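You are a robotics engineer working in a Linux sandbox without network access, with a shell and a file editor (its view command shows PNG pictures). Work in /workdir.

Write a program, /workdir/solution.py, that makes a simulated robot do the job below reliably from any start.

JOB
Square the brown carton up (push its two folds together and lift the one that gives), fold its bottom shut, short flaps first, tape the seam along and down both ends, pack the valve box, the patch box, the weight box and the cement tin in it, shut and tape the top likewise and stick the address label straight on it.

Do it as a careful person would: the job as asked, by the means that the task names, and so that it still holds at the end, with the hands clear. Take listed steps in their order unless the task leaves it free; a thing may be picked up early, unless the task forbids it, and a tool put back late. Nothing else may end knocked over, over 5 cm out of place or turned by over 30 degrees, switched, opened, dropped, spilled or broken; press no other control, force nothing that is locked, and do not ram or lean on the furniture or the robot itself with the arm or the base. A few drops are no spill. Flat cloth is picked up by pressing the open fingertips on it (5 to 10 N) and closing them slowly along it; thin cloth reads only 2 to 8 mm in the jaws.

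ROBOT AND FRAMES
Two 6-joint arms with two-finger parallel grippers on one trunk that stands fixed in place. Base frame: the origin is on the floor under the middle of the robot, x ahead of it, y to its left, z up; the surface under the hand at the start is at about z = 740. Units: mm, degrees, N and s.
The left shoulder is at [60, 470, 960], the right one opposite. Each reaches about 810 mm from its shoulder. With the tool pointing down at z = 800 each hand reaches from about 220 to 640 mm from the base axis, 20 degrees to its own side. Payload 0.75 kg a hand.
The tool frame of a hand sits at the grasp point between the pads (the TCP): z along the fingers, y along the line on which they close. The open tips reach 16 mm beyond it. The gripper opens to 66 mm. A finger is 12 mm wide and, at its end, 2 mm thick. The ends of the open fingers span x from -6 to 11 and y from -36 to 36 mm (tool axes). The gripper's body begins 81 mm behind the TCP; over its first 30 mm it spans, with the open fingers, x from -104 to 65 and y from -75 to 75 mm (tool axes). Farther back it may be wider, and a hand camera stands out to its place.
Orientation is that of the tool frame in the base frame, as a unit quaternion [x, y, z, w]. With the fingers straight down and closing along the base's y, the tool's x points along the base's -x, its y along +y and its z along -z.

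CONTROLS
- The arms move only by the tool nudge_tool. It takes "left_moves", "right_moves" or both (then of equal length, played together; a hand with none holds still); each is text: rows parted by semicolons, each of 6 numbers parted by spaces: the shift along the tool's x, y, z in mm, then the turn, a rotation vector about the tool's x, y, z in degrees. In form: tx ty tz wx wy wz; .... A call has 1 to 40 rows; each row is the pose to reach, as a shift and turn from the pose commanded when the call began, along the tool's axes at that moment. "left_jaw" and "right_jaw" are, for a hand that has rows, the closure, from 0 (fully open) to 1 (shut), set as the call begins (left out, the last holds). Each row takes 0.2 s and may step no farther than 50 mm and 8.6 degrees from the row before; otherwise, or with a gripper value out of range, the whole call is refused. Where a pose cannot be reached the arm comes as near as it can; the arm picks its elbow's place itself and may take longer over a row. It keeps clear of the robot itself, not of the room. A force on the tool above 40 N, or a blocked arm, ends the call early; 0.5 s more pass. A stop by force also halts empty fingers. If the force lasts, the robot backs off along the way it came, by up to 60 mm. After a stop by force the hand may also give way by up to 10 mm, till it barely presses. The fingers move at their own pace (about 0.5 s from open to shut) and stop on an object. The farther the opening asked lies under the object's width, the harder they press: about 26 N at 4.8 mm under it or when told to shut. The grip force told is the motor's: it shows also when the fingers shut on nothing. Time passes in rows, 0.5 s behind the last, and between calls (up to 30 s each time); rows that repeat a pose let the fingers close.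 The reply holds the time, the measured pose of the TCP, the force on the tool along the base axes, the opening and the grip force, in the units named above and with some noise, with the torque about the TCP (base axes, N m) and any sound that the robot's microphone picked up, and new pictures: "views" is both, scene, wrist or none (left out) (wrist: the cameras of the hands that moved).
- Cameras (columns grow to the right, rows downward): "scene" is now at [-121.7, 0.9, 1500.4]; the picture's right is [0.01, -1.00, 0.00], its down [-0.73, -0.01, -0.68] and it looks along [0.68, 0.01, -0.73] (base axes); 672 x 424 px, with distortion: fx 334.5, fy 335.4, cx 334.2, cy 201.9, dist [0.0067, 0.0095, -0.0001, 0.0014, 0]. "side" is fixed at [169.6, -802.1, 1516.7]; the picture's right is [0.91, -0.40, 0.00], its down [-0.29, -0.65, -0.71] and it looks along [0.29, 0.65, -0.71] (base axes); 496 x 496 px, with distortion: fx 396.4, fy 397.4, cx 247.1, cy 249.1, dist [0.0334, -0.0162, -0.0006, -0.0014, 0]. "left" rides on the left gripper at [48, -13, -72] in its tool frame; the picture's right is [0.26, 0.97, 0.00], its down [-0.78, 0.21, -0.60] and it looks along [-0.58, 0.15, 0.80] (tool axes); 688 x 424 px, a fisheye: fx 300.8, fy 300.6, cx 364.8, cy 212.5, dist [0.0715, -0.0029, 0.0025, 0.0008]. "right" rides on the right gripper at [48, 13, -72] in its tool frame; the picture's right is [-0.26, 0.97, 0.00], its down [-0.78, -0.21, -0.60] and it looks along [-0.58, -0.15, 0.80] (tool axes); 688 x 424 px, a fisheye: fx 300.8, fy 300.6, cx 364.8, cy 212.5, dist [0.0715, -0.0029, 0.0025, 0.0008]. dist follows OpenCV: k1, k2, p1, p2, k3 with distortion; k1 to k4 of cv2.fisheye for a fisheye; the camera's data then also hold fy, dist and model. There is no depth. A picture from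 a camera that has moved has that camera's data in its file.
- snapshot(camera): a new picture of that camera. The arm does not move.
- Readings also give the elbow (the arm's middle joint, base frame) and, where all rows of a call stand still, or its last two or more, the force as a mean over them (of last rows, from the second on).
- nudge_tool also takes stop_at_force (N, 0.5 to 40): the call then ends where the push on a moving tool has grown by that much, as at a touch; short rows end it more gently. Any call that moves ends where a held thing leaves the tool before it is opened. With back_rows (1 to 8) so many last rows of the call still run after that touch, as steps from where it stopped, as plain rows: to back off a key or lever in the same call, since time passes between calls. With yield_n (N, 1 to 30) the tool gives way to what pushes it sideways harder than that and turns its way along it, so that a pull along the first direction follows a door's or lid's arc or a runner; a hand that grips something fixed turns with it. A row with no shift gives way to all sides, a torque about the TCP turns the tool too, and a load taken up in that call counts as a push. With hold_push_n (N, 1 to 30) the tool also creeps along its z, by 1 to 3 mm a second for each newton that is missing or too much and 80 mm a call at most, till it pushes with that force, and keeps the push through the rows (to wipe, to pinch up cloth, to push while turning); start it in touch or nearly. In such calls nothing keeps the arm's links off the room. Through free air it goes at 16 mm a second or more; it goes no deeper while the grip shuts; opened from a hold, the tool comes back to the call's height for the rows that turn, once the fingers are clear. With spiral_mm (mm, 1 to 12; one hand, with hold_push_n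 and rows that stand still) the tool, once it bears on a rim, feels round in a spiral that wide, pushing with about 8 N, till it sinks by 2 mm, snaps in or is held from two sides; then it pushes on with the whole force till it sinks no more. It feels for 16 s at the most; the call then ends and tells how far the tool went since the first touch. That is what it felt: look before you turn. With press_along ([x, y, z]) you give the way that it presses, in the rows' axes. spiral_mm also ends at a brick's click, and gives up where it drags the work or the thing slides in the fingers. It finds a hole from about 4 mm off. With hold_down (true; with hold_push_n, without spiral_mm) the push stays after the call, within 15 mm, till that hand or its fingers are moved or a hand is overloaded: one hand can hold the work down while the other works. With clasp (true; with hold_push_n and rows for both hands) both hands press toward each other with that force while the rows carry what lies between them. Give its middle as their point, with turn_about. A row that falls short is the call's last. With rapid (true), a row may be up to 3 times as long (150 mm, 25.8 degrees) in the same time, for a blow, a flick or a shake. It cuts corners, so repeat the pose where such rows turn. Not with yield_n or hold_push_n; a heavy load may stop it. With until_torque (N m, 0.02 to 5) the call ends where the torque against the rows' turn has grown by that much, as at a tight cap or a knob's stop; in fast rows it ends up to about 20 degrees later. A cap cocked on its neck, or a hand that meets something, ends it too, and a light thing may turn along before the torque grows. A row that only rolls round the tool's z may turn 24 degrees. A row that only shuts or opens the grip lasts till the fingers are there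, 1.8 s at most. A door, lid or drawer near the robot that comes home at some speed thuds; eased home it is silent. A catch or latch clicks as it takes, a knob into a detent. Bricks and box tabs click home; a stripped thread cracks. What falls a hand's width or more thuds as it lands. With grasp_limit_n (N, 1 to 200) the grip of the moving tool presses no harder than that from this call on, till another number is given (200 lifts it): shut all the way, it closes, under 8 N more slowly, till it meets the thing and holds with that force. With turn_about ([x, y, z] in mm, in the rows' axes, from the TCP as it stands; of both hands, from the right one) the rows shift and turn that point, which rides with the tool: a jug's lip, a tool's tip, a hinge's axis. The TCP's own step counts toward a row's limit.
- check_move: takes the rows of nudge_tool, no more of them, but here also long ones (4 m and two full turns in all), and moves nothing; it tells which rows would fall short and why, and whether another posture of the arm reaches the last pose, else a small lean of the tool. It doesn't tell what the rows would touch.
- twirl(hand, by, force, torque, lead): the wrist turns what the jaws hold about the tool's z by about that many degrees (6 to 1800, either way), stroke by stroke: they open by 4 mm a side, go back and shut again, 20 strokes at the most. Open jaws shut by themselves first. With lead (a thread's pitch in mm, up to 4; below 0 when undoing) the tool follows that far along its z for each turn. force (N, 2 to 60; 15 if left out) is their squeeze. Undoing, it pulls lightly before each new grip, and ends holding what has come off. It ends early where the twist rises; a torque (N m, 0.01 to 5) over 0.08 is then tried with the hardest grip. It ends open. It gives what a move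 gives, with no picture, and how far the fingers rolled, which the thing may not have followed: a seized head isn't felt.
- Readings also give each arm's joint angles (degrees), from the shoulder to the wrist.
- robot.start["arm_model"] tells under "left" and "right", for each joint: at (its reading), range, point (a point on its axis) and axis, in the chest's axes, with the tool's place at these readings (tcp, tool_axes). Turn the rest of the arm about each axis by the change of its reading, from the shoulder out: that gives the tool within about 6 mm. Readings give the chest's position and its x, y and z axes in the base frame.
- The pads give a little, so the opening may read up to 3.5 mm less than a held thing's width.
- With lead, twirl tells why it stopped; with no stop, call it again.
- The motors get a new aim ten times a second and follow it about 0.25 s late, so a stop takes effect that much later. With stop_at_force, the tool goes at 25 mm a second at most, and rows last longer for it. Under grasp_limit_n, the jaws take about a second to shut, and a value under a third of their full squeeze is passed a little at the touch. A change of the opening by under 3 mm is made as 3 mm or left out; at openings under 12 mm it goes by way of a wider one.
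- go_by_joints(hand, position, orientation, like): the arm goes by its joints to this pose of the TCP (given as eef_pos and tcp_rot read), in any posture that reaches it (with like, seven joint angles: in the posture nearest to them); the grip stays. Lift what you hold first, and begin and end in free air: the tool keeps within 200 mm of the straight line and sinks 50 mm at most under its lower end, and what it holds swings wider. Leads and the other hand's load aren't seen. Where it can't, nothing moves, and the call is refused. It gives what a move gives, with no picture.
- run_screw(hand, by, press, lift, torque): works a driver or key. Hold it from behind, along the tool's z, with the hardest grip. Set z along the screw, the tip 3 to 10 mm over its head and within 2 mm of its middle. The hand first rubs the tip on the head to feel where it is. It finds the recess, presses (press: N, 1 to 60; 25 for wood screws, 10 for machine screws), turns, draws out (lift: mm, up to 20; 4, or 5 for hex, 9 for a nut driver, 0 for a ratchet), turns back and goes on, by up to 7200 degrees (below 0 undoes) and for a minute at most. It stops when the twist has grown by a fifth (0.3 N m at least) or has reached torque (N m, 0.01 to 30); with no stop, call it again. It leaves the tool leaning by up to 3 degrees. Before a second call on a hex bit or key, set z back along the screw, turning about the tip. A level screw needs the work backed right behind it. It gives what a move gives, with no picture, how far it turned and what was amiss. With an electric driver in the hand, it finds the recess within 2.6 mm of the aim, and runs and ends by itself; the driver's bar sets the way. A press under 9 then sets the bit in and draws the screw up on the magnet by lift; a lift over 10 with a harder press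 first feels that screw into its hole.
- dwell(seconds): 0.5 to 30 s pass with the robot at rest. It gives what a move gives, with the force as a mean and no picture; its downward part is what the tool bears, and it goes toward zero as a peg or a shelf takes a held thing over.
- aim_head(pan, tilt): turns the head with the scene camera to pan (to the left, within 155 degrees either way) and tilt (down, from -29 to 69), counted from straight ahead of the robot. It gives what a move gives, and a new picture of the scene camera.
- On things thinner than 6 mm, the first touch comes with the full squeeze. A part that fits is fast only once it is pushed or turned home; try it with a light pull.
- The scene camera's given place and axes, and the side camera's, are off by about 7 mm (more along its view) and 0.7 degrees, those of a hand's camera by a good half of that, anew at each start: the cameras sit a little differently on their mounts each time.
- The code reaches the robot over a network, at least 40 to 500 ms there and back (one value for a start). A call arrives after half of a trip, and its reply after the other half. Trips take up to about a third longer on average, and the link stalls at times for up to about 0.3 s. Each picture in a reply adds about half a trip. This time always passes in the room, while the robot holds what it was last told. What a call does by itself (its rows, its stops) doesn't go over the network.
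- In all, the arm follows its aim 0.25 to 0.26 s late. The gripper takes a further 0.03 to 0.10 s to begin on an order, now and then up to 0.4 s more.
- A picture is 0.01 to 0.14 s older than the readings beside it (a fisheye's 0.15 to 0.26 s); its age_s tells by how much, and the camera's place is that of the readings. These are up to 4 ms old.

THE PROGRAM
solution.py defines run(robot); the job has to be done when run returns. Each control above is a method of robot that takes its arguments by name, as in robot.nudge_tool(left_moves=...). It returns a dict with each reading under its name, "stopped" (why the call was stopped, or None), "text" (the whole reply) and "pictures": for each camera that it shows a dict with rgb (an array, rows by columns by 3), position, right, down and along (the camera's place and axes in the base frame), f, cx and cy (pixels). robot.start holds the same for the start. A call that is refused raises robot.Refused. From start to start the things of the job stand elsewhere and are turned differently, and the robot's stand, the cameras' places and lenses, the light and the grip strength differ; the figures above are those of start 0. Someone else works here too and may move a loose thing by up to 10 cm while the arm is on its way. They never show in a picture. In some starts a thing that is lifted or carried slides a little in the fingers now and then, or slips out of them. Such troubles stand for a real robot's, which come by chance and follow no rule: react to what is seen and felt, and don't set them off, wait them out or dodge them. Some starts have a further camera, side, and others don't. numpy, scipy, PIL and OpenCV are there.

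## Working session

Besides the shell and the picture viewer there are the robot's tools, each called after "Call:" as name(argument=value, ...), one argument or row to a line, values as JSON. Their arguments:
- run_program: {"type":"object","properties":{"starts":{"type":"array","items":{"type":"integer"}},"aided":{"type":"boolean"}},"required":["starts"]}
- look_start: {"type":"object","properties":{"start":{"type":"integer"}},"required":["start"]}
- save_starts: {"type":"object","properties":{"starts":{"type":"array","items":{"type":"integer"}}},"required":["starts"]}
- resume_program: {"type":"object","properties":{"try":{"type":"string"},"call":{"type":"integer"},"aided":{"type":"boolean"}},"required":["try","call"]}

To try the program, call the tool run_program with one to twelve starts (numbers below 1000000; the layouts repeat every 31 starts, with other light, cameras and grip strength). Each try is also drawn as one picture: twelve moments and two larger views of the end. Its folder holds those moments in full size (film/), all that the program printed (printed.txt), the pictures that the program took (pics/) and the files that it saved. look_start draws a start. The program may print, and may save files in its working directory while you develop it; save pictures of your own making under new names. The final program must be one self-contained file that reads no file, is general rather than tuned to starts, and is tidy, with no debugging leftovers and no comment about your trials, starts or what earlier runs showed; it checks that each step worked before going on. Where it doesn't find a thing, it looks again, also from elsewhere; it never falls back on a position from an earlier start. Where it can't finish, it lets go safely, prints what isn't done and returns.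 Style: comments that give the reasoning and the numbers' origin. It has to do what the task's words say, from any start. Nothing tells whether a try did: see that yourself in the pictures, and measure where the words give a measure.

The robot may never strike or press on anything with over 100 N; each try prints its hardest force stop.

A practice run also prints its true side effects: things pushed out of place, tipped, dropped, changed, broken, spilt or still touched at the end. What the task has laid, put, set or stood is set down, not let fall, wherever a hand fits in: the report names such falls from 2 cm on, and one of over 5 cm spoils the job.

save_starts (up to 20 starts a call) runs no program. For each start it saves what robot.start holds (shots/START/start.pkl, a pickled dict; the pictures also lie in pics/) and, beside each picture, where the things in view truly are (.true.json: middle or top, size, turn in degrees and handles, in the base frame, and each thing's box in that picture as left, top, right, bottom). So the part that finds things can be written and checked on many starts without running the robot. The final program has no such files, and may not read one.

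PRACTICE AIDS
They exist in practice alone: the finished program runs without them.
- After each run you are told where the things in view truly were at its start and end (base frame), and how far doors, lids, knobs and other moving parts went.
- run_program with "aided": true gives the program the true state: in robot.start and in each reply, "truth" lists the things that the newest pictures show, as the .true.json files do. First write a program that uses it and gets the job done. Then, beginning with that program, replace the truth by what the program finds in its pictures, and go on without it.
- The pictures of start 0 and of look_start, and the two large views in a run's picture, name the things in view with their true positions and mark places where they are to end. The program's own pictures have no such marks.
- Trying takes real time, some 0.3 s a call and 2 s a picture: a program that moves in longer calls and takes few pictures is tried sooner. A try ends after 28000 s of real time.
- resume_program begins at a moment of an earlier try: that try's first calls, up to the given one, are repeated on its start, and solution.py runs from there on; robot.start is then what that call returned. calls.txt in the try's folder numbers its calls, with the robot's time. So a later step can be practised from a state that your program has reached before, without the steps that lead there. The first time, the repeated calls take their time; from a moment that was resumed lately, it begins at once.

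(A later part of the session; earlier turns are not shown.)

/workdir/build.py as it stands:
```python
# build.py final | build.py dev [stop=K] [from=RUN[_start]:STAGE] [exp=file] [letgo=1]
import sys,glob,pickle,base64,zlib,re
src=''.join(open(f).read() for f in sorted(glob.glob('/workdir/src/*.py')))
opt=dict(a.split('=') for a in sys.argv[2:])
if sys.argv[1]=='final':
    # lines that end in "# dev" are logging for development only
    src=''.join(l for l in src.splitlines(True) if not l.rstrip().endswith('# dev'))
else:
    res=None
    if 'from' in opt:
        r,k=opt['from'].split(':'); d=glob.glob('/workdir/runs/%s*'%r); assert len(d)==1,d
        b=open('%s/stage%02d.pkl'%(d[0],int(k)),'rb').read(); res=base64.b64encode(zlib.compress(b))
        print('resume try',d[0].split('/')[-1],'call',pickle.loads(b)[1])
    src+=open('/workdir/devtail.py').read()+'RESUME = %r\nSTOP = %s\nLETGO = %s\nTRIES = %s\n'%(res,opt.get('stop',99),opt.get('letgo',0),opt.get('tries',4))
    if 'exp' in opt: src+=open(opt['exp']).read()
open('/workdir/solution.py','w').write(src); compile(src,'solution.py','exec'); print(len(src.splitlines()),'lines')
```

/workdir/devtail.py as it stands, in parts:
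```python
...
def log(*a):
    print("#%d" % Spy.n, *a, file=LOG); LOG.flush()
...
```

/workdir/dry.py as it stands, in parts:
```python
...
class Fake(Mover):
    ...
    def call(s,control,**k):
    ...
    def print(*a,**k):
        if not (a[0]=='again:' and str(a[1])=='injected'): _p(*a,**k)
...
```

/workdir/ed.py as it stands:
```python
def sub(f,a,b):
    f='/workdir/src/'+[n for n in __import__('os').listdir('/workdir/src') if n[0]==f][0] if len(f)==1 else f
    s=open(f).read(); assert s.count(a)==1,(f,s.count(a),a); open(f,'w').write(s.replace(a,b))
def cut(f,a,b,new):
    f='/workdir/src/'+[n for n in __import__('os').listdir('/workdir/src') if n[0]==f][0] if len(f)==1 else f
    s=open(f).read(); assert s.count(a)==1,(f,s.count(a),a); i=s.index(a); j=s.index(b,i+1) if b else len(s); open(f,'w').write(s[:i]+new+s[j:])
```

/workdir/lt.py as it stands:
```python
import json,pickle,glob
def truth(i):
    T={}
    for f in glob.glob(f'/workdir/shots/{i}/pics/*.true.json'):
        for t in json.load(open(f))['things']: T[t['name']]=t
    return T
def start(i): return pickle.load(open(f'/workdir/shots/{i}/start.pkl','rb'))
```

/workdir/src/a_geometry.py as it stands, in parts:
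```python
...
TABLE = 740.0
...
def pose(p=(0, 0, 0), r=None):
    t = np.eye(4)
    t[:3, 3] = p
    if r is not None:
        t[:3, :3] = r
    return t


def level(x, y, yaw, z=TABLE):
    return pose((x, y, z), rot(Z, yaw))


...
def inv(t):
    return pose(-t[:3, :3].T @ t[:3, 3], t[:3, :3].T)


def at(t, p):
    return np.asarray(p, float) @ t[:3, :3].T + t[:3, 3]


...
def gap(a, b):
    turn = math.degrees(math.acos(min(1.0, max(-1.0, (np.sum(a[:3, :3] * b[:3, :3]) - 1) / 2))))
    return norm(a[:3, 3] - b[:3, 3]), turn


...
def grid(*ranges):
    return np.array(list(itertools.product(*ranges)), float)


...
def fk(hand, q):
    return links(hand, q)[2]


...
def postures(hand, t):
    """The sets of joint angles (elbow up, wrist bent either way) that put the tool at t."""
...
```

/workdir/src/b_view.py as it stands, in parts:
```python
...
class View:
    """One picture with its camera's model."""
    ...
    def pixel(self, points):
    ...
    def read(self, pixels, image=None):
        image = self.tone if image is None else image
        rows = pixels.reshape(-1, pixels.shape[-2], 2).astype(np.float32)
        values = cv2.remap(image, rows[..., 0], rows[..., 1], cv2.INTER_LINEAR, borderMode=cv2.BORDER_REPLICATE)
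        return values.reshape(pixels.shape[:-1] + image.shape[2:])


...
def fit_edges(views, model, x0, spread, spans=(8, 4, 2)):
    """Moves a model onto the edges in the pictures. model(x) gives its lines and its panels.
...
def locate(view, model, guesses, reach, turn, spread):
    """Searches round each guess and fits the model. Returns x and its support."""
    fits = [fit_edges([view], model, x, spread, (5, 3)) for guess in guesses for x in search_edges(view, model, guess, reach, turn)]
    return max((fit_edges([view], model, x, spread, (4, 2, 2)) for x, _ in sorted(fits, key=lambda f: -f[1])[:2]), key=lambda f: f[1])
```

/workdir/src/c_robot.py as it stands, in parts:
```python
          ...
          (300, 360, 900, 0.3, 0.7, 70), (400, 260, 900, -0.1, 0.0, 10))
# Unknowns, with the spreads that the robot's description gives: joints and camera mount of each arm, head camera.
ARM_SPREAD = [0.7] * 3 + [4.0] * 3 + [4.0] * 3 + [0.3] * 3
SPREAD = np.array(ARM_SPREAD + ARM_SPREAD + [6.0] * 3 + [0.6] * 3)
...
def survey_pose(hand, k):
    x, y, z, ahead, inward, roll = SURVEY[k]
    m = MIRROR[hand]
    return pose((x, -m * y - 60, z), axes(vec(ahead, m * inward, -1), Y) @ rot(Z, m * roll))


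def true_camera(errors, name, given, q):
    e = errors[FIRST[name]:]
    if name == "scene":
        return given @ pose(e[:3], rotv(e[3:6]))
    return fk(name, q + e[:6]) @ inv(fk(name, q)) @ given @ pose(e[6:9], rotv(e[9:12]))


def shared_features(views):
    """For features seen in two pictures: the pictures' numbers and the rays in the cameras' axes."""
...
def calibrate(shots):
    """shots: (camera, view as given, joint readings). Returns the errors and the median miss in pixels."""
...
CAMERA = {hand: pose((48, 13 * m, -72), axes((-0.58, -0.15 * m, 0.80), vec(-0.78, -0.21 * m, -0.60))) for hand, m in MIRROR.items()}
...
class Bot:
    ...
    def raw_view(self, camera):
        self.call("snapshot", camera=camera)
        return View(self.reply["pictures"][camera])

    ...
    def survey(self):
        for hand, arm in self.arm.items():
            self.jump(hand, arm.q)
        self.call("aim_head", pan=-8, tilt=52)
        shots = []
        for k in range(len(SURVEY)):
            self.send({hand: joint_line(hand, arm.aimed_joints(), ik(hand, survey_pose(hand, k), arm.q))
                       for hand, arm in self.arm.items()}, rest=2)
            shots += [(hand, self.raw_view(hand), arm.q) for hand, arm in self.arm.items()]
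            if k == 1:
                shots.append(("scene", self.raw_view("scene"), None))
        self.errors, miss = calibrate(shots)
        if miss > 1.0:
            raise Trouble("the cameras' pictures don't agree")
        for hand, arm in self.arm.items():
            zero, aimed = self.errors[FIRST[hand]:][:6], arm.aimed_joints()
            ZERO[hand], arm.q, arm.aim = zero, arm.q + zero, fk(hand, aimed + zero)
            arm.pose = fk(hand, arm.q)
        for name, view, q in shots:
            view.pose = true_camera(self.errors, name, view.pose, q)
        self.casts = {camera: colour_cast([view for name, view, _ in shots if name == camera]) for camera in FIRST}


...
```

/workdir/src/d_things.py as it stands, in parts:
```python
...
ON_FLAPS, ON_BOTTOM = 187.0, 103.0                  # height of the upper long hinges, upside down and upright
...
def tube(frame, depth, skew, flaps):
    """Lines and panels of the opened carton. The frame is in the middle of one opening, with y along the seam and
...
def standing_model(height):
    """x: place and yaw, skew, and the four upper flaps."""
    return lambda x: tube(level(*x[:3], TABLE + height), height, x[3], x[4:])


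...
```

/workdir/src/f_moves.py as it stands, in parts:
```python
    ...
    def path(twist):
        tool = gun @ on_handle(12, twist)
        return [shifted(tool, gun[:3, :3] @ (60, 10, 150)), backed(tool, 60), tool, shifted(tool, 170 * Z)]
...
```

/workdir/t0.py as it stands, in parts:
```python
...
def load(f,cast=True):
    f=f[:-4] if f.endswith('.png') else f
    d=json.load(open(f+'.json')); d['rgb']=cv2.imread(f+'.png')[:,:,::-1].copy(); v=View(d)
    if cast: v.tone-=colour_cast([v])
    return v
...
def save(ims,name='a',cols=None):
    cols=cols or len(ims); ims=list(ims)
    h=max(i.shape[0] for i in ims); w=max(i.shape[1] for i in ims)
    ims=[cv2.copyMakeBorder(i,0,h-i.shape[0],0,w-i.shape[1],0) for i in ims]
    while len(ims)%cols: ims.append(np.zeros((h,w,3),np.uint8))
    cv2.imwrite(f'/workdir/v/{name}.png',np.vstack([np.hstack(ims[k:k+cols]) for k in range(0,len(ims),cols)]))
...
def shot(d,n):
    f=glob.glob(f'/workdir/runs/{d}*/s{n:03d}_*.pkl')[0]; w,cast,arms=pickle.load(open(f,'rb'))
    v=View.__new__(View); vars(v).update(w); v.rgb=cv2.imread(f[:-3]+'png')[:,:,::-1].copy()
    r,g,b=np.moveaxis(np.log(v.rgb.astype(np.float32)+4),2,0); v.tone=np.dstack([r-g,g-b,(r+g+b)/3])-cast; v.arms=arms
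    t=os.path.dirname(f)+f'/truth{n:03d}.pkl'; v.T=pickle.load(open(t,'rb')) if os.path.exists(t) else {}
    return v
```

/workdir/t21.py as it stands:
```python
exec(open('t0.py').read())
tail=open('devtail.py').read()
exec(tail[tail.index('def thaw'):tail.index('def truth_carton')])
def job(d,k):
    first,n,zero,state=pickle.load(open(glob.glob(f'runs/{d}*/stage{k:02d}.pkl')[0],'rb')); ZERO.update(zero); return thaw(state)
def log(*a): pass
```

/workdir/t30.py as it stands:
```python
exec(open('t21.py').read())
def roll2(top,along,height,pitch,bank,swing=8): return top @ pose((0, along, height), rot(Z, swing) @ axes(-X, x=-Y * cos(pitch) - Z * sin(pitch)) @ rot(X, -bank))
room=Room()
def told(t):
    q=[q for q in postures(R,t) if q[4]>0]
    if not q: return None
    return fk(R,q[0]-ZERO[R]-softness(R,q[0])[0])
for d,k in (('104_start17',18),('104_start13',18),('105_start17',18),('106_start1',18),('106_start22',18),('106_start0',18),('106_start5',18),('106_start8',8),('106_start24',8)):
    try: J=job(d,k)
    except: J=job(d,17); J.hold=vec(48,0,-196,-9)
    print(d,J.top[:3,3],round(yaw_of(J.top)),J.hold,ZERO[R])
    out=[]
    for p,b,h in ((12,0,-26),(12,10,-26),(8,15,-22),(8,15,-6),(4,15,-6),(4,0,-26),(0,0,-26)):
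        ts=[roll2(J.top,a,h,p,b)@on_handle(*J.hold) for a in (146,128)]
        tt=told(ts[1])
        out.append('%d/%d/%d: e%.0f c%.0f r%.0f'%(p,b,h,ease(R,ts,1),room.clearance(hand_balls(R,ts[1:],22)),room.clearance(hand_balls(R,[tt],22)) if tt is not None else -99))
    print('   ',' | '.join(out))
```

```bash
cd /workdir; for d in runs/096_* runs/099_* runs/104_* runs/106_*; do echo -n "$d "; grep -m1 -E "^#[0-9]+ \[" $d/log.txt | sed 's/.*\[//; s/\]//' | awk '{print $25,$26,$27,"|",$28,$29,$30}'; done; ls runs/106_start24 | head -20; ls runs/106_start24/pics | head -8; head -c 600 runs/106_start24/calls.txt; cat runs/106_start24/pics/$(ls runs/106_start24/pics | grep json | sed -n 3p)
```

```text
runs/096_start1 -1.8 0.9 9.5 | -0. -0.4 1.4
runs/096_start13 -4.3 3.7 -1.8 | 0.8 0.6 0.1
runs/096_start17 7.9 2.6 3.6 | 0.4 -0.1 -0.5
runs/096_start2 6.5 -0.9 -7.5 | 0.3 -0.1 0.4
runs/096_start4 4.2 -1.2 1.7 | 0.3 0.9 0.8
runs/096_start8 -3.8 -1. 2. | 0.7 0.5 -0.6
runs/099_start1 -4. 2. 9.5 | 0. -0.3 1.4
runs/099_start2 4.7 -4.2 -10.3 | 0.2 0.1 0.3
runs/099_start4 7.8 -5.9 0.4 | 0.1 0.7 0.8
runs/099_start8 0.6 -5.1 -0.6 | 0.5 0.4 -0.7
runs/104_start13 -2.6 -0.3 -4.2 | 0.6 0.5 0.1
runs/104_start17 12.6 3.7 4.4 | 0.5 -0.3 -0.5
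runs/104_start2 5. -0.9 -7.8 | 0.4 0.1 0.4
runs/104_start4 5. -9.5 -2.2 | -0.1 0.9 0.8
runs/106_start0 -1.9 -13.6 10.8 | -0.2 -0.1 0.2
runs/106_start1 -1. 0.3 8.7 | -0.1 -0.5 1.3
runs/106_start22 -1.2 -5.9 6.1 | 0.1 -0.5 -0.3
runs/106_start24 -23. 16.1 2.4 | 1.3 0.9 0.6
runs/106_start5 1.6 3.1 -19.2 | 0.1 0.8 0.
runs/106_start8 1.1 -7.6 0.2 | 0.3 0.3 -0.8
calls.txt
film
film.png
log.txt
pics
printed.txt
s031_scene.pkl
s031_scene.png
s032_scene.pkl
s032_scene.png
s034_scene.pkl
s034_scene.png
s036_scene.pkl
s036_scene.png
s039_left.pkl
s039_left.png
s041_scene.pkl
s041_scene.png
s043_scene.pkl
s043_scene.png
000_left.json
000_left.png
000_right.json
000_right.png
000_scene.json
000_scene.png
000_side.json
000_side.png
1 0.8 s go_by_joints
2 1.6 s go_by_joints
3 2.9 s aim_head
4 5.6 s nudge_tool
5 5.7 s snapshot
6 5.9 s snapshot
7 9.0 s nudge_tool
8 9.1 s snapshot
9 9.3 s snapshot
10 9.4 s snapshot
11 12.6 s nudge_tool
12 12.7 s snapshot
13 12.8 s snapshot
14 16.7 s nudge_tool
15 16.8 s snapshot
16 17.0 s snapshot
17 21.1 s nudge_tool
18 21.2 s snapshot
19 21.4 s snapshot
20 25.5 s nudge_tool
21 25.6 s snapshot
22 25.8 s snapshot
23 30.5 s nudge_tool
24 30.6 s snapshot
25 30.7 s snapshot
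26 33.8 s nudge_tool
27 33.9 s snapshot
28 34.1 s snapshot
29 59.4 s nudge_tool
30 62.0 s nudge_tool
31 62.2 s snapshot
32{"position": [-132.4, -26.9, 1492.0], "right": [-0.3391, -0.9407, 0.0], "down": [-0.7488, 0.2699, -0.6054], "along": [0.5695, -0.2053, -0.7959], "f": 261.0, "cx": 334.2, "cy": 201.9, "fy": 261.7, "dist": [0.0067, 0.0095, -0.0001, 0.0014, 0], "model": "radial", "age_s": 0.077}
```

```bash
cd /workdir; cat > t32.py <<'E'
exec(open('t0.py').read())
def raw(f):
    d=json.load(open(f+'.json')); d['rgb']=cv2.imread(f+'.png')[:,:,::-1].copy(); return View(d)
def shots_of(d):
    fs=sorted(f[:-5] for f in glob.glob(d+'/pics/*.json')); out=[]; names=[]
    for f in fs:
        n,name=os.path.basename(f).split('_'); names.append((int(n),name,f))
    names=[x for x in names if x[0]>0]
    k={L:0,R:0}; scenes=[]
    for n,name,f in names:
        if name=='scene': scenes.append((name,raw(f),None))
        elif k[name]<8:
            v=raw(f); t=v.pose@inv(CAMERA[name]); q=max(postures(name,t) or postures(name,survey_pose(name,k[name])),key=lambda q:q[4]); k[name]+=1; out.append((name,v,q))
        if len(scenes)>=4: break
    return out,scenes
if __name__=='__main__':
    ims=[]
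    for d in ('runs/106_start24','runs/106_start5'):
        w,sc=shots_of(d); print([os.path.basename(f) for f in sorted(glob.glob(d+'/pics/*scene.png'))][:5])
        shots=w+[sc[1]]; first,second,ra,rb=shared_features([v for _,v,_ in shots]); e,miss=calibrate(shots)
        m=second==16; print(d,len(first),m.sum(),np.bincount(first[m]),e[24:],miss)
        c=np.array([true_camera(e,n,v.pose,q) for n,v,q in shots])
        a=np.einsum("nij,nj->ni",c[first,:3,:3],ra); b=np.einsum("nij,nj->ni",c[second,:3,:3],rb); base=c[second,:3,3]-c[first,:3,3]
        na,nb=np.cross(base,a),np.cross(base,b); r=300*np.sum(na*b,1)/np.sqrt(np.sum(na*na+nb*nb,1))
        v=shots[16][1]; im=v.rgb[:,:,::-1].copy()
        for p,x in zip(v.pixel(at(v.pose,100*rb[m])),r[m]): cv2.circle(im,tuple(p.astype(int)),3,(0,255,0) if abs(x)<1 else (0,0,255),1)
        ims.append(im)
    save(ims)
E
python3 t32.py
```

```text
['000_scene.png', '003_scene.png', '011_scene.png', '036_scene.png', '037_scene.png']
runs/106_start24 3596 267 [25 16 24  0 32 25 22 14 24  0 12 29 32 12] [-50.2  16.4  -7.9   1.1   2.3   0.9] 0.27735375516602095
['000_scene.png', '003_scene.png', '011_scene.png', '036_scene.png', '037_scene.png']
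runs/106_start5 3094 381 [15 20 32 12 44 29 31 19 35 15 19 65 12 16 17] [ -1.1  14.6 -13.9   0.7   0.9   0.2] 0.29785284226013564
```

View /workdir/v/a.png

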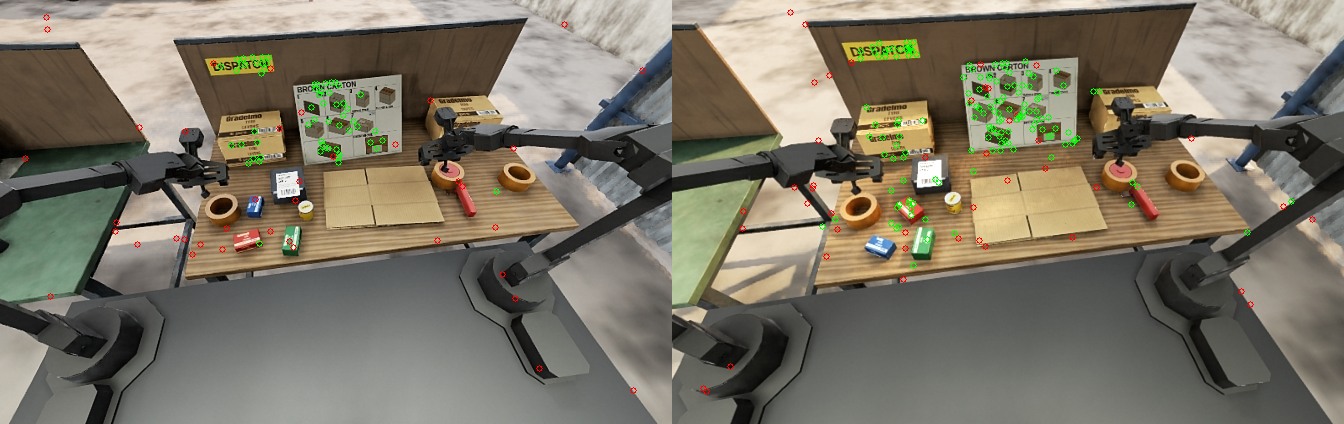

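```bash
cd /workdir; cat > /tmp/e.py <<'E'
from ed import *
sub('c','''        self.call("aim_head", pan=-8, tilt=52)
        shots = []
''','''        shots = []
''')
sub('c','''            if k == 1:
                shots.append(("scene", self.raw_view("scene"), None))
''','''            for pan, tilt in HEAD_SURVEY * (k == 1):
                self.call("aim_head", pan=pan, tilt=tilt)
                shots.append(("scene", self.raw_view("scene"), None))
        pickle.dump([(n, {k: x for k, x in vars(v).items() if k != "tone"}, q) for n, v, q in shots], open("shots.pkl", "wb"))  # dev
''')
sub('c','''# Unknowns, with the spreads''','''# Most features lie on the picture board. The head's pan and tilt bring it into each part of its picture, which tells
# a shift of the camera from a turn. The last pair is kept for the work.
HEAD_SURVEY = ((26, 30), (-42, 30), (-8, 16), (-8, 52))
# Unknowns, with the spreads''')
E
python3 /tmp/e.py; python3 build.py dev stop=1
```

```text
2635 lines
```

Call:
run_program(
  starts=[24,8,0,5,17],
  aided=true,
)

```text
start 24: the program ran to its end; ended at 40 s after 34 calls; force stops 0; side effects: none; picture: runs/107_start24/film.png
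truly, at the start (base frame, mm): valve box middle [314.0, 68.0, 761.0], turned -11.0 degrees; brown carton inside top [436.0, -171.0, 828.0], turned -94.0 degrees; patch box middle [338.0, 211.0, 756.0], turned -79.0 degrees; weight box middle [474.0, 192.0, 757.0], turned -9.0 degrees; cement tin middle [423.0, 14.0, 766.0], turned 105.0 degrees; address label middle [513.0, 69.0, 815.0], turned -88.0 degrees; brown carton left bottom flap middle [393.0, -133.0, 749.0], turned to 0.0 degrees (shut 90.0, open 0.0); brown carton front bottom flap middle [386.0, -167.0, 742.0], turned to 0.0 degrees (shut 90.0, open 0.0); brown carton left wall middle [483.0, -140.0, 749.0], turned to 2.0 degrees (shut 90.0, open 0.0); brown carton back bottom flap middle [374.0, -337.0, 752.0], turned to 0.0 degrees (shut 90.0, open 0.0); brown carton right bottom flap middle [375.0, -372.0, 745.0], turned to -0.0 degrees (shut 90.0, open 0.0); brown carton back wall middle [467.0, -344.0, 752.0], turned to 178.0 degrees (shut 90.0, open 0.0); brown carton left top flap middle [572.0, -146.0, 749.0], turned to 0.0 degrees (shut 90.0, open 0.0); label feeder middle [539.0, 70.0, 777.0], turned -88.0 degrees; brown carton front top flap middle [574.0, -182.0, 742.0], turned to 0.0 degrees (shut 90.0, open 0.0); brown carton right wall middle [464.0, -379.0, 745.0], turned to 2.0 degrees (shut 90.0, open 0.0)
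truly, at the end (base frame, mm): brown carton middle [480.0, -175.0, 742.0], turned -94.0 degrees; valve box middle [314.0, 68.0, 761.0], turned -11.0 degrees; brown carton inside top [436.0, -171.0, 828.0], turned -94.0 degrees; patch box middle [338.0, 211.0, 756.0], turned -79.0 degrees; weight box middle [474.0, 192.0, 757.0], turned -9.0 degrees; cement tin middle [423.0, 14.0, 766.0], turned 105.0 degrees; address label middle [513.0, 69.0, 815.0], turned -88.0 degrees; brown carton back bottom flap middle [374.0, -337.0, 752.0], turned to 0.0 degrees (shut 90.0, open 0.0); brown carton right bottom flap middle [375.0, -372.0, 745.0], turned to -0.0 degrees (shut 90.0, open 0.0); brown carton back wall middle [467.0, -344.0, 752.0], turned to 178.0 degrees (shut 90.0, open 0.0); brown carton right wall middle [464.0, -379.0, 745.0], turned to 2.0 degrees (shut 90.0, open 0.0); spare tape roll middle [470.0, 300.0, 764.0], turned -90.0 degrees; brown carton back top flap middle [561.0, -351.0, 752.0], turned to 0.0 degrees (shut 90.0, open 0.0); brown carton front bottom flap middle [386.0, -167.0, 742.0], turned to 0.0 degrees (shut 90.0, open 0.0); label feeder middle [539.0, 70.0, 777.0], turned -88.0 degrees; brown carton right top flap middle [554.0, -386.0, 745.0], turned to -0.0 degrees (shut 90.0, open 0.0)
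truly, parts that move: brown carton left bottom flap turns from 90 (shut) to 0 (open) degrees: 0 at the start, 0 to 0 on the way, 0 at the end; brown carton front bottom flap turns from 90 (shut) to 0 (open) degrees: 0 at the start, 0 to 0 on the way, 0 at the end; brown carton left wall turns from 90 (shut) to 0 (open) degrees: 2 at the start, 2 to 2 on the way, 2 at the end; brown carton back bottom flap turns from 90 (shut) to 0 (open) degrees: 0 at the start, 0 to 0 on the way, 0 at the end; brown carton right bottom flap turns from 90 (shut) to 0 (open) degrees: -0 at the start, -0 to -0 on the way, -0 at the end; brown carton back wall turns from 90 (shut) to 0 (open) degrees: 178 at the start, 178 to 178 on the way, 178 at the end; brown carton left top flap turns from 90 (shut) to 0 (open) degrees: 0 at the start, 0 to 0 on the way, 0 at the end; brown carton front top flap turns from 90 (shut) to 0 (open) degrees: 0 at the start, 0 to 0 on the way, 0 at the end
reached step 1

start 8: the program ran to its end; ended at 42 s after 34 calls; force stops 0; side effects: none; picture: runs/107_start8/film.png
truly, at the start (base frame, mm): brown carton middle [393.0, -13.0, 742.0], turned -90.0 degrees; valve box middle [305.0, 192.0, 761.0], turned -29.0 degrees; brown carton inside top [349.0, -13.0, 828.0], turned -90.0 degrees; patch box middle [346.0, 364.0, 756.0], turned -57.0 degrees; weight box middle [446.0, 322.0, 757.0], turned -13.0 degrees; cement tin middle [467.0, 173.0, 766.0], turned -117.0 degrees; address label middle [568.0, 277.0, 815.0], turned -107.0 degrees; brown carton left wall middle [394.0, 22.0, 749.0], turned to 2.0 degrees (shut 90.0, open 0.0); brown carton left bottom flap middle [304.0, 23.0, 749.0], turned to 0.0 degrees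 (shut 90.0, open 0.0); brown carton front bottom flap middle [300.0, -12.0, 742.0], turned to 0.0 degrees (shut 90.0, open 0.0); brown carton left top flap middle [484.0, 21.0, 749.0], turned to 0.0 degrees (shut 90.0, open 0.0); brown carton front top flap middle [487.0, -14.0, 742.0], turned to 0.0 degrees (shut 90.0, open 0.0); brown carton back wall middle [392.0, -183.0, 752.0], turned to 178.0 degrees (shut 90.0, open 0.0); brown carton back bottom flap middle [298.0, -182.0, 752.0], turned to 0.0 degrees (shut 90.0, open 0.0); spare tape roll middle [470.0, 450.0, 764.0], turned -90.0 degrees; brown carton back top flap middle [486.0, -184.0, 752.0], turned to 0.0 degrees (shut 90.0, open 0.0)
truly, at the end (base frame, mm): brown carton middle [393.0, -13.0, 742.0], turned -90.0 degrees; valve box middle [305.0, 192.0, 761.0], turned -29.0 degrees; brown carton inside top [349.0, -13.0, 828.0], turned -90.0 degrees; patch box middle [346.0, 364.0, 756.0], turned -57.0 degrees; weight box middle [446.0, 322.0, 757.0], turned -13.0 degrees; cement tin middle [467.0, 173.0, 766.0], turned -117.0 degrees; address label middle [568.0, 277.0, 815.0], turned -107.0 degrees; red tape gun middle [493.0, -432.0, 769.0], turned 31.0 degrees; brown carton back wall middle [392.0, -183.0, 752.0], turned to 178.0 degrees (shut 90.0, open 0.0); brown carton back top flap middle [486.0, -184.0, 752.0], turned to 0.0 degrees (shut 90.0, open 0.0); brown carton back bottom flap middle [298.0, -182.0, 752.0], turned to 0.0 degrees (shut 90.0, open 0.0); brown carton left wall middle [394.0, 22.0, 749.0], turned to 2.0 degrees (shut 90.0, open 0.0); label feeder middle [593.0, 269.0, 777.0], turned -107.0 degrees; brown carton left top flap middle [484.0, 21.0, 749.0], turned to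 0.0 degrees (shut 90.0, open 0.0); brown carton left bottom flap middle [304.0, 23.0, 749.0], turned to 0.0 degrees (shut 90.0, open 0.0); brown carton front top flap middle [487.0, -14.0, 742.0], turned to 0.0 degrees (shut 90.0, open 0.0)
truly, parts that move: brown carton left wall turns from 90 (shut) to 0 (open) degrees: 2 at the start, 2 to 2 on the way, 2 at the end; brown carton left bottom flap turns from 90 (shut) to 0 (open) degrees: 0 at the start, 0 to 0 on the way, 0 at the end; brown carton front bottom flap turns from 90 (shut) to 0 (open) degrees: 0 at the start, 0 to 0 on the way, 0 at the end; brown carton left top flap turns from 90 (shut) to 0 (open) degrees: 0 at the start, 0 to 0 on the way, 0 at the end; brown carton front top flap turns from 90 (shut) to 0 (open) degrees: 0 at the start, 0 to 0 on the way, 0 at the end; brown carton back wall turns from 90 (shut) to 0 (open) degrees: 178 at the start, 178 to 178 on the way, 178 at the end; brown carton back bottom flap turns from 90 (shut) to 0 (open) degrees: 0 at the start, 0 to 0 on the way, 0 at the end; brown carton back top flap turns from 90 (shut) to 0 (open) degrees: 0 at the start, 0 to 0 on the way, 0 at the end
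reached step 1

start 0: the program ran to its end; ended at 38 s after 34 calls; force stops 0; side effects: none; picture: runs/107_start0/film.png
truly, at the start (base frame, mm): brown carton middle [440.0, -215.0, 742.0], turned -90.0 degrees; valve box middle [290.0, -31.0, 761.0], turned -102.0 degrees; brown carton inside top [395.0, -215.0, 828.0], turned -90.0 degrees; patch box middle [338.0, 147.0, 756.0], turned -21.0 degrees; weight box middle [435.0, 77.0, 757.0], turned 72.0 degrees; cement tin middle [445.0, 0.0, 766.0], turned -90.0 degrees; address label middle [555.0, 30.0, 815.0], turned -90.0 degrees; brown carton back wall middle [440.0, -385.0, 752.0], turned to 178.0 degrees (shut 90.0, open 0.0); brown carton back top flap middle [534.0, -385.0, 752.0], turned to 0.0 degrees (shut 90.0, open 0.0); brown carton right wall middle [440.0, -420.0, 745.0], turned to 2.0 degrees (shut 90.0, open 0.0); brown carton right top flap middle [530.0, -420.0, 745.0], turned to -0.0 degrees (shut 90.0, open 0.0); brown carton back bottom flap middle [346.0, -385.0, 752.0], turned to 0.0 degrees (shut 90.0, open 0.0); brown carton front top flap middle [534.0, -215.0, 742.0], turned to 0.0 degrees (shut 90.0, open 0.0); brown carton right bottom flap middle [350.0, -420.0, 745.0], turned to -0.0 degrees (shut 90.0, open 0.0); brown carton left wall middle [440.0, -180.0, 749.0], turned to 2.0 degrees (shut 90.0, open 0.0); brown carton left top flap middle [530.0, -180.0, 749.0], turned to 0.0 degrees (shut 90.0, open 0.0)
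truly, at the end (base frame, mm): brown carton middle [440.0, -215.0, 742.0], turned -90.0 degrees; valve box middle [290.0, -31.0, 761.0], turned -102.0 degrees; brown carton inside top [395.0, -215.0, 828.0], turned -90.0 degrees; patch box middle [338.0, 147.0, 756.0], turned -21.0 degrees; weight box middle [435.0, 77.0, 757.0], turned 72.0 degrees; cement tin middle [445.0, 0.0, 766.0], turned -90.0 degrees; address label middle [555.0, 30.0, 815.0], turned -90.0 degrees; spare tape roll middle [470.0, 250.0, 764.0], turned -90.0 degrees; brown carton back wall middle [440.0, -385.0, 752.0], turned to 178.0 degrees (shut 90.0, open 0.0); brown carton back bottom flap middle [346.0, -385.0, 752.0], turned to 0.0 degrees (shut 90.0, open 0.0); brown carton right wall middle [440.0, -420.0, 745.0], turned to 2.0 degrees (shut 90.0, open 0.0); brown carton right bottom flap middle [350.0, -420.0, 745.0], turned to -0.0 degrees (shut 90.0, open 0.0); brown carton front bottom flap middle [346.0, -215.0, 742.0], turned to 0.0 degrees (shut 90.0, open 0.0); brown carton left wall middle [440.0, -180.0, 749.0], turned to 2.0 degrees (shut 90.0, open 0.0); brown carton back top flap middle [534.0, -385.0, 752.0], turned to 0.0 degrees (shut 90.0, open 0.0); brown carton left bottom flap middle [350.0, -180.0, 749.0], turned to 0.0 degrees (shut 90.0, open 0.0)
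truly, parts that move: brown carton back wall turns from 90 (shut) to 0 (open) degrees: 178 at the start, 178 to 178 on the way, 178 at the end; brown carton back top flap turns from 90 (shut) to 0 (open) degrees: 0 at the start, 0 to 0 on the way, 0 at the end; brown carton right wall turns from 90 (shut) to 0 (open) degrees: 2 at the start, 2 to 2 on the way, 2 at the end; brown carton right top flap turns from 90 (shut) to 0 (open) degrees: -0 at the start, -0 to -0 on the way, -0 at the end; brown carton back bottom flap turns from 90 (shut) to 0 (open) degrees: 0 at the start, 0 to 0 on the way, 0 at the end; brown carton front top flap turns from 90 (shut) to 0 (open) degrees: 0 at the start, 0 to 0 on the way, 0 at the end; brown carton right bottom flap turns from 90 (shut) to 0 (open) degrees: -0 at the start, -0 to -0 on the way, -0 at the end; brown carton left wall turns from 90 (shut) to 0 (open) degrees: 2 at the start, 2 to 2 on the way, 2 at the end
reached step 1

start 5: the program ran to its end; ended at 42 s after 34 calls; force stops 0; side effects: none; picture: runs/107_start5/film.png
truly, at the start (base frame, mm): brown carton middle [440.0, -115.0, 742.0], turned -90.0 degrees; valve box middle [324.0, 154.0, 761.0], turned 171.0 degrees; brown carton inside top [395.0, -115.0, 828.0], turned -90.0 degrees; patch box middle [458.0, 202.0, 756.0], turned -142.0 degrees; weight box middle [332.0, 277.0, 757.0], turned -118.0 degrees; cement tin middle [459.0, 62.0, 766.0], turned -36.0 degrees; address label middle [555.0, 130.0, 815.0], turned -90.0 degrees; brown carton left bottom flap middle [350.0, -80.0, 749.0], turned to 0.0 degrees (shut 90.0, open 0.0); brown carton front bottom flap middle [346.0, -115.0, 742.0], turned to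 0.0 degrees (shut 90.0, open 0.0); brown carton left wall middle [440.0, -80.0, 749.0], turned to 2.0 degrees (shut 90.0, open 0.0); brown carton back bottom flap middle [346.0, -285.0, 752.0], turned to 0.0 degrees (shut 90.0, open 0.0); brown carton back wall middle [440.0, -285.0, 752.0], turned to 178.0 degrees (shut 90.0, open 0.0); brown carton right bottom flap middle [350.0, -320.0, 745.0], turned to -0.0 degrees (shut 90.0, open 0.0); brown carton left top flap middle [530.0, -80.0, 749.0], turned to 0.0 degrees (shut 90.0, open 0.0); brown carton right wall middle [440.0, -320.0, 745.0], turned to 2.0 degrees (shut 90.0, open 0.0); brown carton front top flap middle [534.0, -115.0, 742.0], turned to 0.0 degrees (shut 90.0, open 0.0)
truly, at the end (base frame, mm): brown carton middle [440.0, -115.0, 742.0], turned -90.0 degrees; valve box middle [324.0, 154.0, 761.0], turned 171.0 degrees; brown carton inside top [395.0, -115.0, 828.0], turned -90.0 degrees; patch box middle [458.0, 202.0, 756.0], turned -142.0 degrees; weight box middle [332.0, 277.0, 757.0], turned -118.0 degrees; cement tin middle [459.0, 62.0, 766.0], turned -36.0 degrees; address label middle [555.0, 130.0, 815.0], turned -90.0 degrees; brown carton back wall middle [440.0, -285.0, 752.0], turned to 178.0 degrees (shut 90.0, open 0.0); brown carton right wall middle [440.0, -320.0, 745.0], turned to 2.0 degrees (shut 90.0, open 0.0); brown carton back bottom flap middle [346.0, -285.0, 752.0], turned to 0.0 degrees (shut 90.0, open 0.0); brown carton right bottom flap middle [350.0, -320.0, 745.0], turned to -0.0 degrees (shut 90.0, open 0.0); brown carton right top flap middle [530.0, -320.0, 745.0], turned to -0.0 degrees (shut 90.0, open 0.0); brown carton back top flap middle [534.0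, -285.0, 752.0], turned to 0.0 degrees (shut 90.0, open 0.0); spare tape roll middle [470.0, 350.0, 764.0], turned -90.0 degrees; label feeder middle [581.0, 130.0, 777.0], turned -90.0 degrees; red tape gun middle [464.0, -523.0, 769.0], turned 5.0 degrees
truly, parts that move: brown carton left bottom flap turns from 90 (shut) to 0 (open) degrees: 0 at the start, 0 to 0 on the way, 0 at the end; brown carton front bottom flap turns from 90 (shut) to 0 (open) degrees: 0 at the start, 0 to 0 on the way, 0 at the end; brown carton left wall turns from 90 (shut) to 0 (open) degrees: 2 at the start, 2 to 2 on the way, 2 at the end; brown carton back bottom flap turns from 90 (shut) to 0 (open) degrees: 0 at the start, 0 to 0 on the way, 0 at the end; brown carton back wall turns from 90 (shut) to 0 (open) degrees: 178 at the start, 178 to 178 on the way, 178 at the end; brown carton right bottom flap turns from 90 (shut) to 0 (open) degrees: -0 at the start, -0 to -0 on the way, -0 at the end; brown carton left top flap turns from 90 (shut) to 0 (open) degrees: 0 at the start, 0 to 0 on the way, 0 at the end; brown carton right wall turns from 90 (shut) to 0 (open) degrees: 2 at the start, 2 to 2 on the way, 2 at the end
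reached step 1

start 17: the program ran to its end; ended at 41 s after 34 calls; force stops 0; side effects: none; picture: runs/107_start17/film.png
truly, at the start (base frame, mm): brown carton middle [390.0, -215.0, 742.0], turned -90.0 degrees; valve box middle [311.0, -38.0, 761.0], turned -73.0 degrees; brown carton inside top [345.0, -215.0, 828.0], turned -90.0 degrees; patch box middle [297.0, 122.0, 756.0], turned 121.0 degrees; weight box middle [468.0, 155.0, 757.0], turned -7.0 degrees; cement tin middle [388.0, -56.0, 766.0], turned -10.0 degrees; address label middle [505.0, 30.0, 815.0], turned -90.0 degrees; brown carton back wall middle [390.0, -385.0, 752.0], turned to 178.0 degrees (shut 90.0, open 0.0); brown carton back top flap middle [484.0, -385.0, 752.0], turned to 0.0 degrees (shut 90.0, open 0.0); brown carton front top flap middle [484.0, -215.0, 742.0], turned to 0.0 degrees (shut 90.0, open 0.0); brown carton left wall middle [390.0, -180.0, 749.0], turned to 2.0 degrees (shut 90.0, open 0.0); brown carton left top flap middle [480.0, -180.0, 749.0], turned to 0.0 degrees (shut 90.0, open 0.0); brown carton right wall middle [390.0, -420.0, 745.0], turned to 2.0 degrees (shut 90.0, open 0.0); label feeder middle [531.0, 30.0, 777.0], turned -90.0 degrees; brown carton right top flap middle [480.0, -420.0, 745.0], turned to -0.0 degrees (shut 90.0, open 0.0); brown carton back bottom flap middle [296.0, -385.0, 752.0], turned to 0.0 degrees (shut 90.0, open 0.0)
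truly, at the end (base frame, mm): brown carton middle [390.0, -215.0, 742.0], turned -90.0 degrees; valve box middle [311.0, -38.0, 761.0], turned -73.0 degrees; brown carton inside top [345.0, -215.0, 828.0], turned -90.0 degrees; patch box middle [297.0, 122.0, 756.0], turned 121.0 degrees; weight box middle [468.0, 155.0, 757.0], turned -7.0 degrees; cement tin middle [388.0, -56.0, 766.0], turned -10.0 degrees; address label middle [505.0, 30.0, 815.0], turned -90.0 degrees; spare tape roll middle [420.0, 250.0, 764.0], turned -90.0 degrees; brown carton back wall middle [390.0, -385.0, 752.0], turned to 178.0 degrees (shut 90.0, open 0.0); brown carton back top flap middle [484.0, -385.0, 752.0], turned to 0.0 degrees (shut 90.0, open 0.0); brown carton right wall middle [390.0, -420.0, 745.0], turned to 2.0 degrees (shut 90.0, open 0.0); brown carton back bottom flap middle [296.0, -385.0, 752.0], turned to 0.0 degrees (shut 90.0, open 0.0); brown carton right top flap middle [480.0, -420.0, 745.0], turned to -0.0 degrees (shut 90.0, open 0.0); brown carton left wall middle [390.0, -180.0, 749.0], turned to 2.0 degrees (shut 90.0, open 0.0); brown carton front top flap middle [484.0, -215.0, 742.0], turned to 0.0 degrees (shut 90.0, open 0.0); brown carton right bottom flap middle [300.0, -420.0, 745.0], turned to -0.0 degrees (shut 90.0, open 0.0)
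truly, parts that move: brown carton back wall turns from 90 (shut) to 0 (open) degrees: 178 at the start, 178 to 178 on the way, 178 at the end; brown carton back top flap turns from 90 (shut) to 0 (open) degrees: 0 at the start, 0 to 0 on the way, 0 at the end; brown carton front top flap turns from 90 (shut) to 0 (open) degrees: 0 at the start, 0 to 0 on the way, 0 at the end; brown carton left wall turns from 90 (shut) to 0 (open) degrees: 2 at the start, 2 to 2 on the way, 2 at the end; brown carton left top flap turns from 90 (shut) to 0 (open) degrees: 0 at the start, 0 to 0 on the way, 0 at the end; brown carton right wall turns from 90 (shut) to 0 (open) degrees: 2 at the start, 2 to 2 on the way, 2 at the end; brown carton right top flap turns from 90 (shut) to 0 (open) degrees: -0 at the start, -0 to -0 on the way, -0 at the end; brown carton back bottom flap turns from 90 (shut) to 0 (open) degrees: 0 at the start, 0 to 0 on the way, 0 at the end
reached step 1
```

```bash
cd /workdir
cat > t33.py <<'E'
exec(open('t32.py').read().split("if __name__")[0])
def load_shots(d):
    out=[]
    for n,w,q in pickle.load(open(d+'/shots.pkl','rb')):
        v=View.__new__(View); vars(v).update(w); out.append((n,v,q))
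    return out
CASES={24:(334,338,(372.8,-163.1,42.7),(380.6,-170.1)),8:(359,363,(368.4,-160.7,43.4),(364.1,-162))}
for s in (0,5,17):
    d='106_start%d'%s if s!=17 else '104_start17'
    for l in open(f'runs/{d}/log.txt'):
        m=re.match(r'#(\d+) standing \[(.*?)\] ([\d.]+) K \[(.*?)\]',l)
        if m: last=(int(m[1]),np.array(m[2].split(),float)[:3],np.array(m[4].split(),float)[:2])
        m=re.match(r'#(\d+) tape \[',l)
        if m: CASES[s]=(last[0],int(m[1]),last[1],last[2]); break
def rawshot(d,n,name):
    im=cv2.imread(f'runs/{d}/s{n:03d}_{name}.png')
    for f in sorted(glob.glob(f'runs/{d}/pics/*_{name}.png')):
        if np.abs(cv2.imread(f).astype(int)-im).mean()<0.5: return raw(f[:-4])
base=SPREAD.copy(); sf=shared_features
for s,(ns,nw,x,K) in CASES.items():
    d='106_start%d'%s if s!=17 else '104_start17'
    vs,vw=rawshot(d,ns,'scene'),rawshot(d,nw,'right'); gs,gw=vs.pose.copy(),vw.pose.copy()
    qs=postures(R,gw@inv(CAMERA[R])); tool=shot(d,nw).arms[R]
    shots=load_shots('runs/107_start%d'%s); scenes=[k for k,t in enumerate(shots) if t[0]=='scene']
    for label,drop,prior in (('one',scenes[:3],1),('four',[],1),('four/2',[],.5),('four/4',[],.25)):
        sh=[t for k,t in enumerate(shots) if k not in drop]; SPREAD[24:]=base[24:]*prior
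        if label in('one','four'): cache=sf([v for _,v,_ in sh]); shared_features=lambda v:cache
        e,miss=calibrate(sh)
        q=min(qs,key=lambda q:gap(fk(R,q+e[12:18]),tool)[1])
        vs.pose=true_camera(e,'scene',gs,None); vw.pose=true_camera(e,R,gw,q)
        xs,_=locate(vs,standing_model(ON_FLAPS),[(*x,0,90,90,90,90)],(18,18),6,(8,8,3,3,8,8,8,8))
        top=level(*xs[:3],TABLE+ON_FLAPS); model=lambda y: tube(top@level(*y),ON_FLAPS,0,(90,)*4)
        y,sup=max((fit_edges([vw],model,g,(6,6,2,3),(16,8,4,2)) for g in grid((0,),(-8,0,8),[0],[2])),key=lambda f:f[1])
        print(s,label,e[24:],'%.2f'%miss,'scene-truth',xs[:2]-K,'wrist-scene',y,flush=True)
E
python3 t33.py
```

```text
24 one [-7.8 -5.   1.1  0.2  0.1  0.3] 0.26 scene-truth [-0.6  2.8] wrist-scene [-2.3 -2.5  0.2 -0.3]
24 four [-4.8 -5.6 -0.3  0.2 -0.   0.1] 0.27 scene-truth [0.1 1. ] wrist-scene [-1.3 -0.8  0.1 -0.3]
24 four/2 [-4.6 -5.3 -0.2  0.2 -0.1  0.1] 0.27 scene-truth [-0.1  1. ] wrist-scene [-1.1 -0.9  0.  -0.4]
24 four/4 [-3.8 -4.4 -0.2  0.2 -0.1  0.1] 0.26 scene-truth [-0.6  0.7] wrist-scene [-0.6 -0.9 -0.  -0.3]
8 one [-0.4 -3.4  2.2  0.5  0.3 -0.7] 0.28 scene-truth [2.3 3.1] wrist-scene [ 1.   5.6 -0.2 -0.6]
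8 four [ 1.9 -6.6  0.7  0.4  0.3 -0.5] 0.23 scene-truth [3.2 0.7] wrist-scene [-0.8  7.8 -0.   2.7]
8 four/2 [ 1.9 -6.3  0.7  0.4  0.3 -0.5] 0.23 scene-truth [3.  0.8] wrist-scene [-0.7  7.6  0.   2.6]
8 four/4 [ 1.8 -5.4  0.7  0.4  0.3 -0.5] 0.23 scene-truth [2.2 1.1] wrist-scene [-0.1  7.   0.1  2.1]
0 one [ 0.  -6.5 17.2  0.2 -0.2  0.1] 0.27 scene-truth [ 5.3 -4. ] wrist-scene [ 0.4  5.2 -0.2  2. ]
0 four [-0.5 -7.6 11.4  0.  -0.1 -0.1] 0.26 scene-truth [ 3.8 -4.8] wrist-scene [ 1.9  4.2 -0.3  1.1]
0 four/2 [-0.5 -7.2 11.3  0.  -0.1 -0.1] 0.26 scene-truth [ 3.7 -4.7] wrist-scene [ 1.9  3.9 -0.2  1.2]
0 four/4 [-0.6 -6.2 10.7  0.1 -0.1 -0.1] 0.27 scene-truth [ 3.3 -4.8] wrist-scene [ 2.2  3.9 -0.3  1.4]
5 one [  0.7   6.7 -18.    0.3   0.8   0. ] 0.31 scene-truth [-5.1  4.3] wrist-scene [-1.8 -1.5  0.1 -1.7]
5 four [  2.6   6.2 -19.9   0.3   0.8   0.1] 0.31 scene-truth [-3.7  3.2] wrist-scene [-1.8 -0.7  0.2 -0.6]
5 four/2 [  2.8   5.4 -19.4   0.3   0.7   0.1] 0.31 scene-truth [-3.5  3.4] wrist-scene [-2.  -0.7  0.2 -0.7]
5 four/4 [  3.1   3.6 -17.7   0.1   0.7   0. ] 0.32 scene-truth [-3.1  4. ] wrist-scene [-2.4 -0.8  0.1 -1.6]
17 one [10.2 -2.5  2.8  0.1 -0.3 -0.5] 0.24 scene-truth [4.3 0.4] wrist-scene [-1.8  2.3 -0.9  2.5]
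17 four [ 5.9  2.   4.6  0.4 -0.  -0.3] 0.23 scene-truth [3.2 1.5] wrist-scene [-2.3  1.  -0.8  3.6]
17 four/2 [ 5.7  1.7  4.6  0.4 -0.  -0.3] 0.23 scene-truth [3.4 1.4] wrist-scene [-2.5  1.1 -0.7  3.6]
17 four/4 [ 5.   1.1  4.4  0.3  0.  -0.3] 0.24 scene-truth [3.8 1.5] wrist-scene [-2.8  1.2 -0.7  3.8]
```

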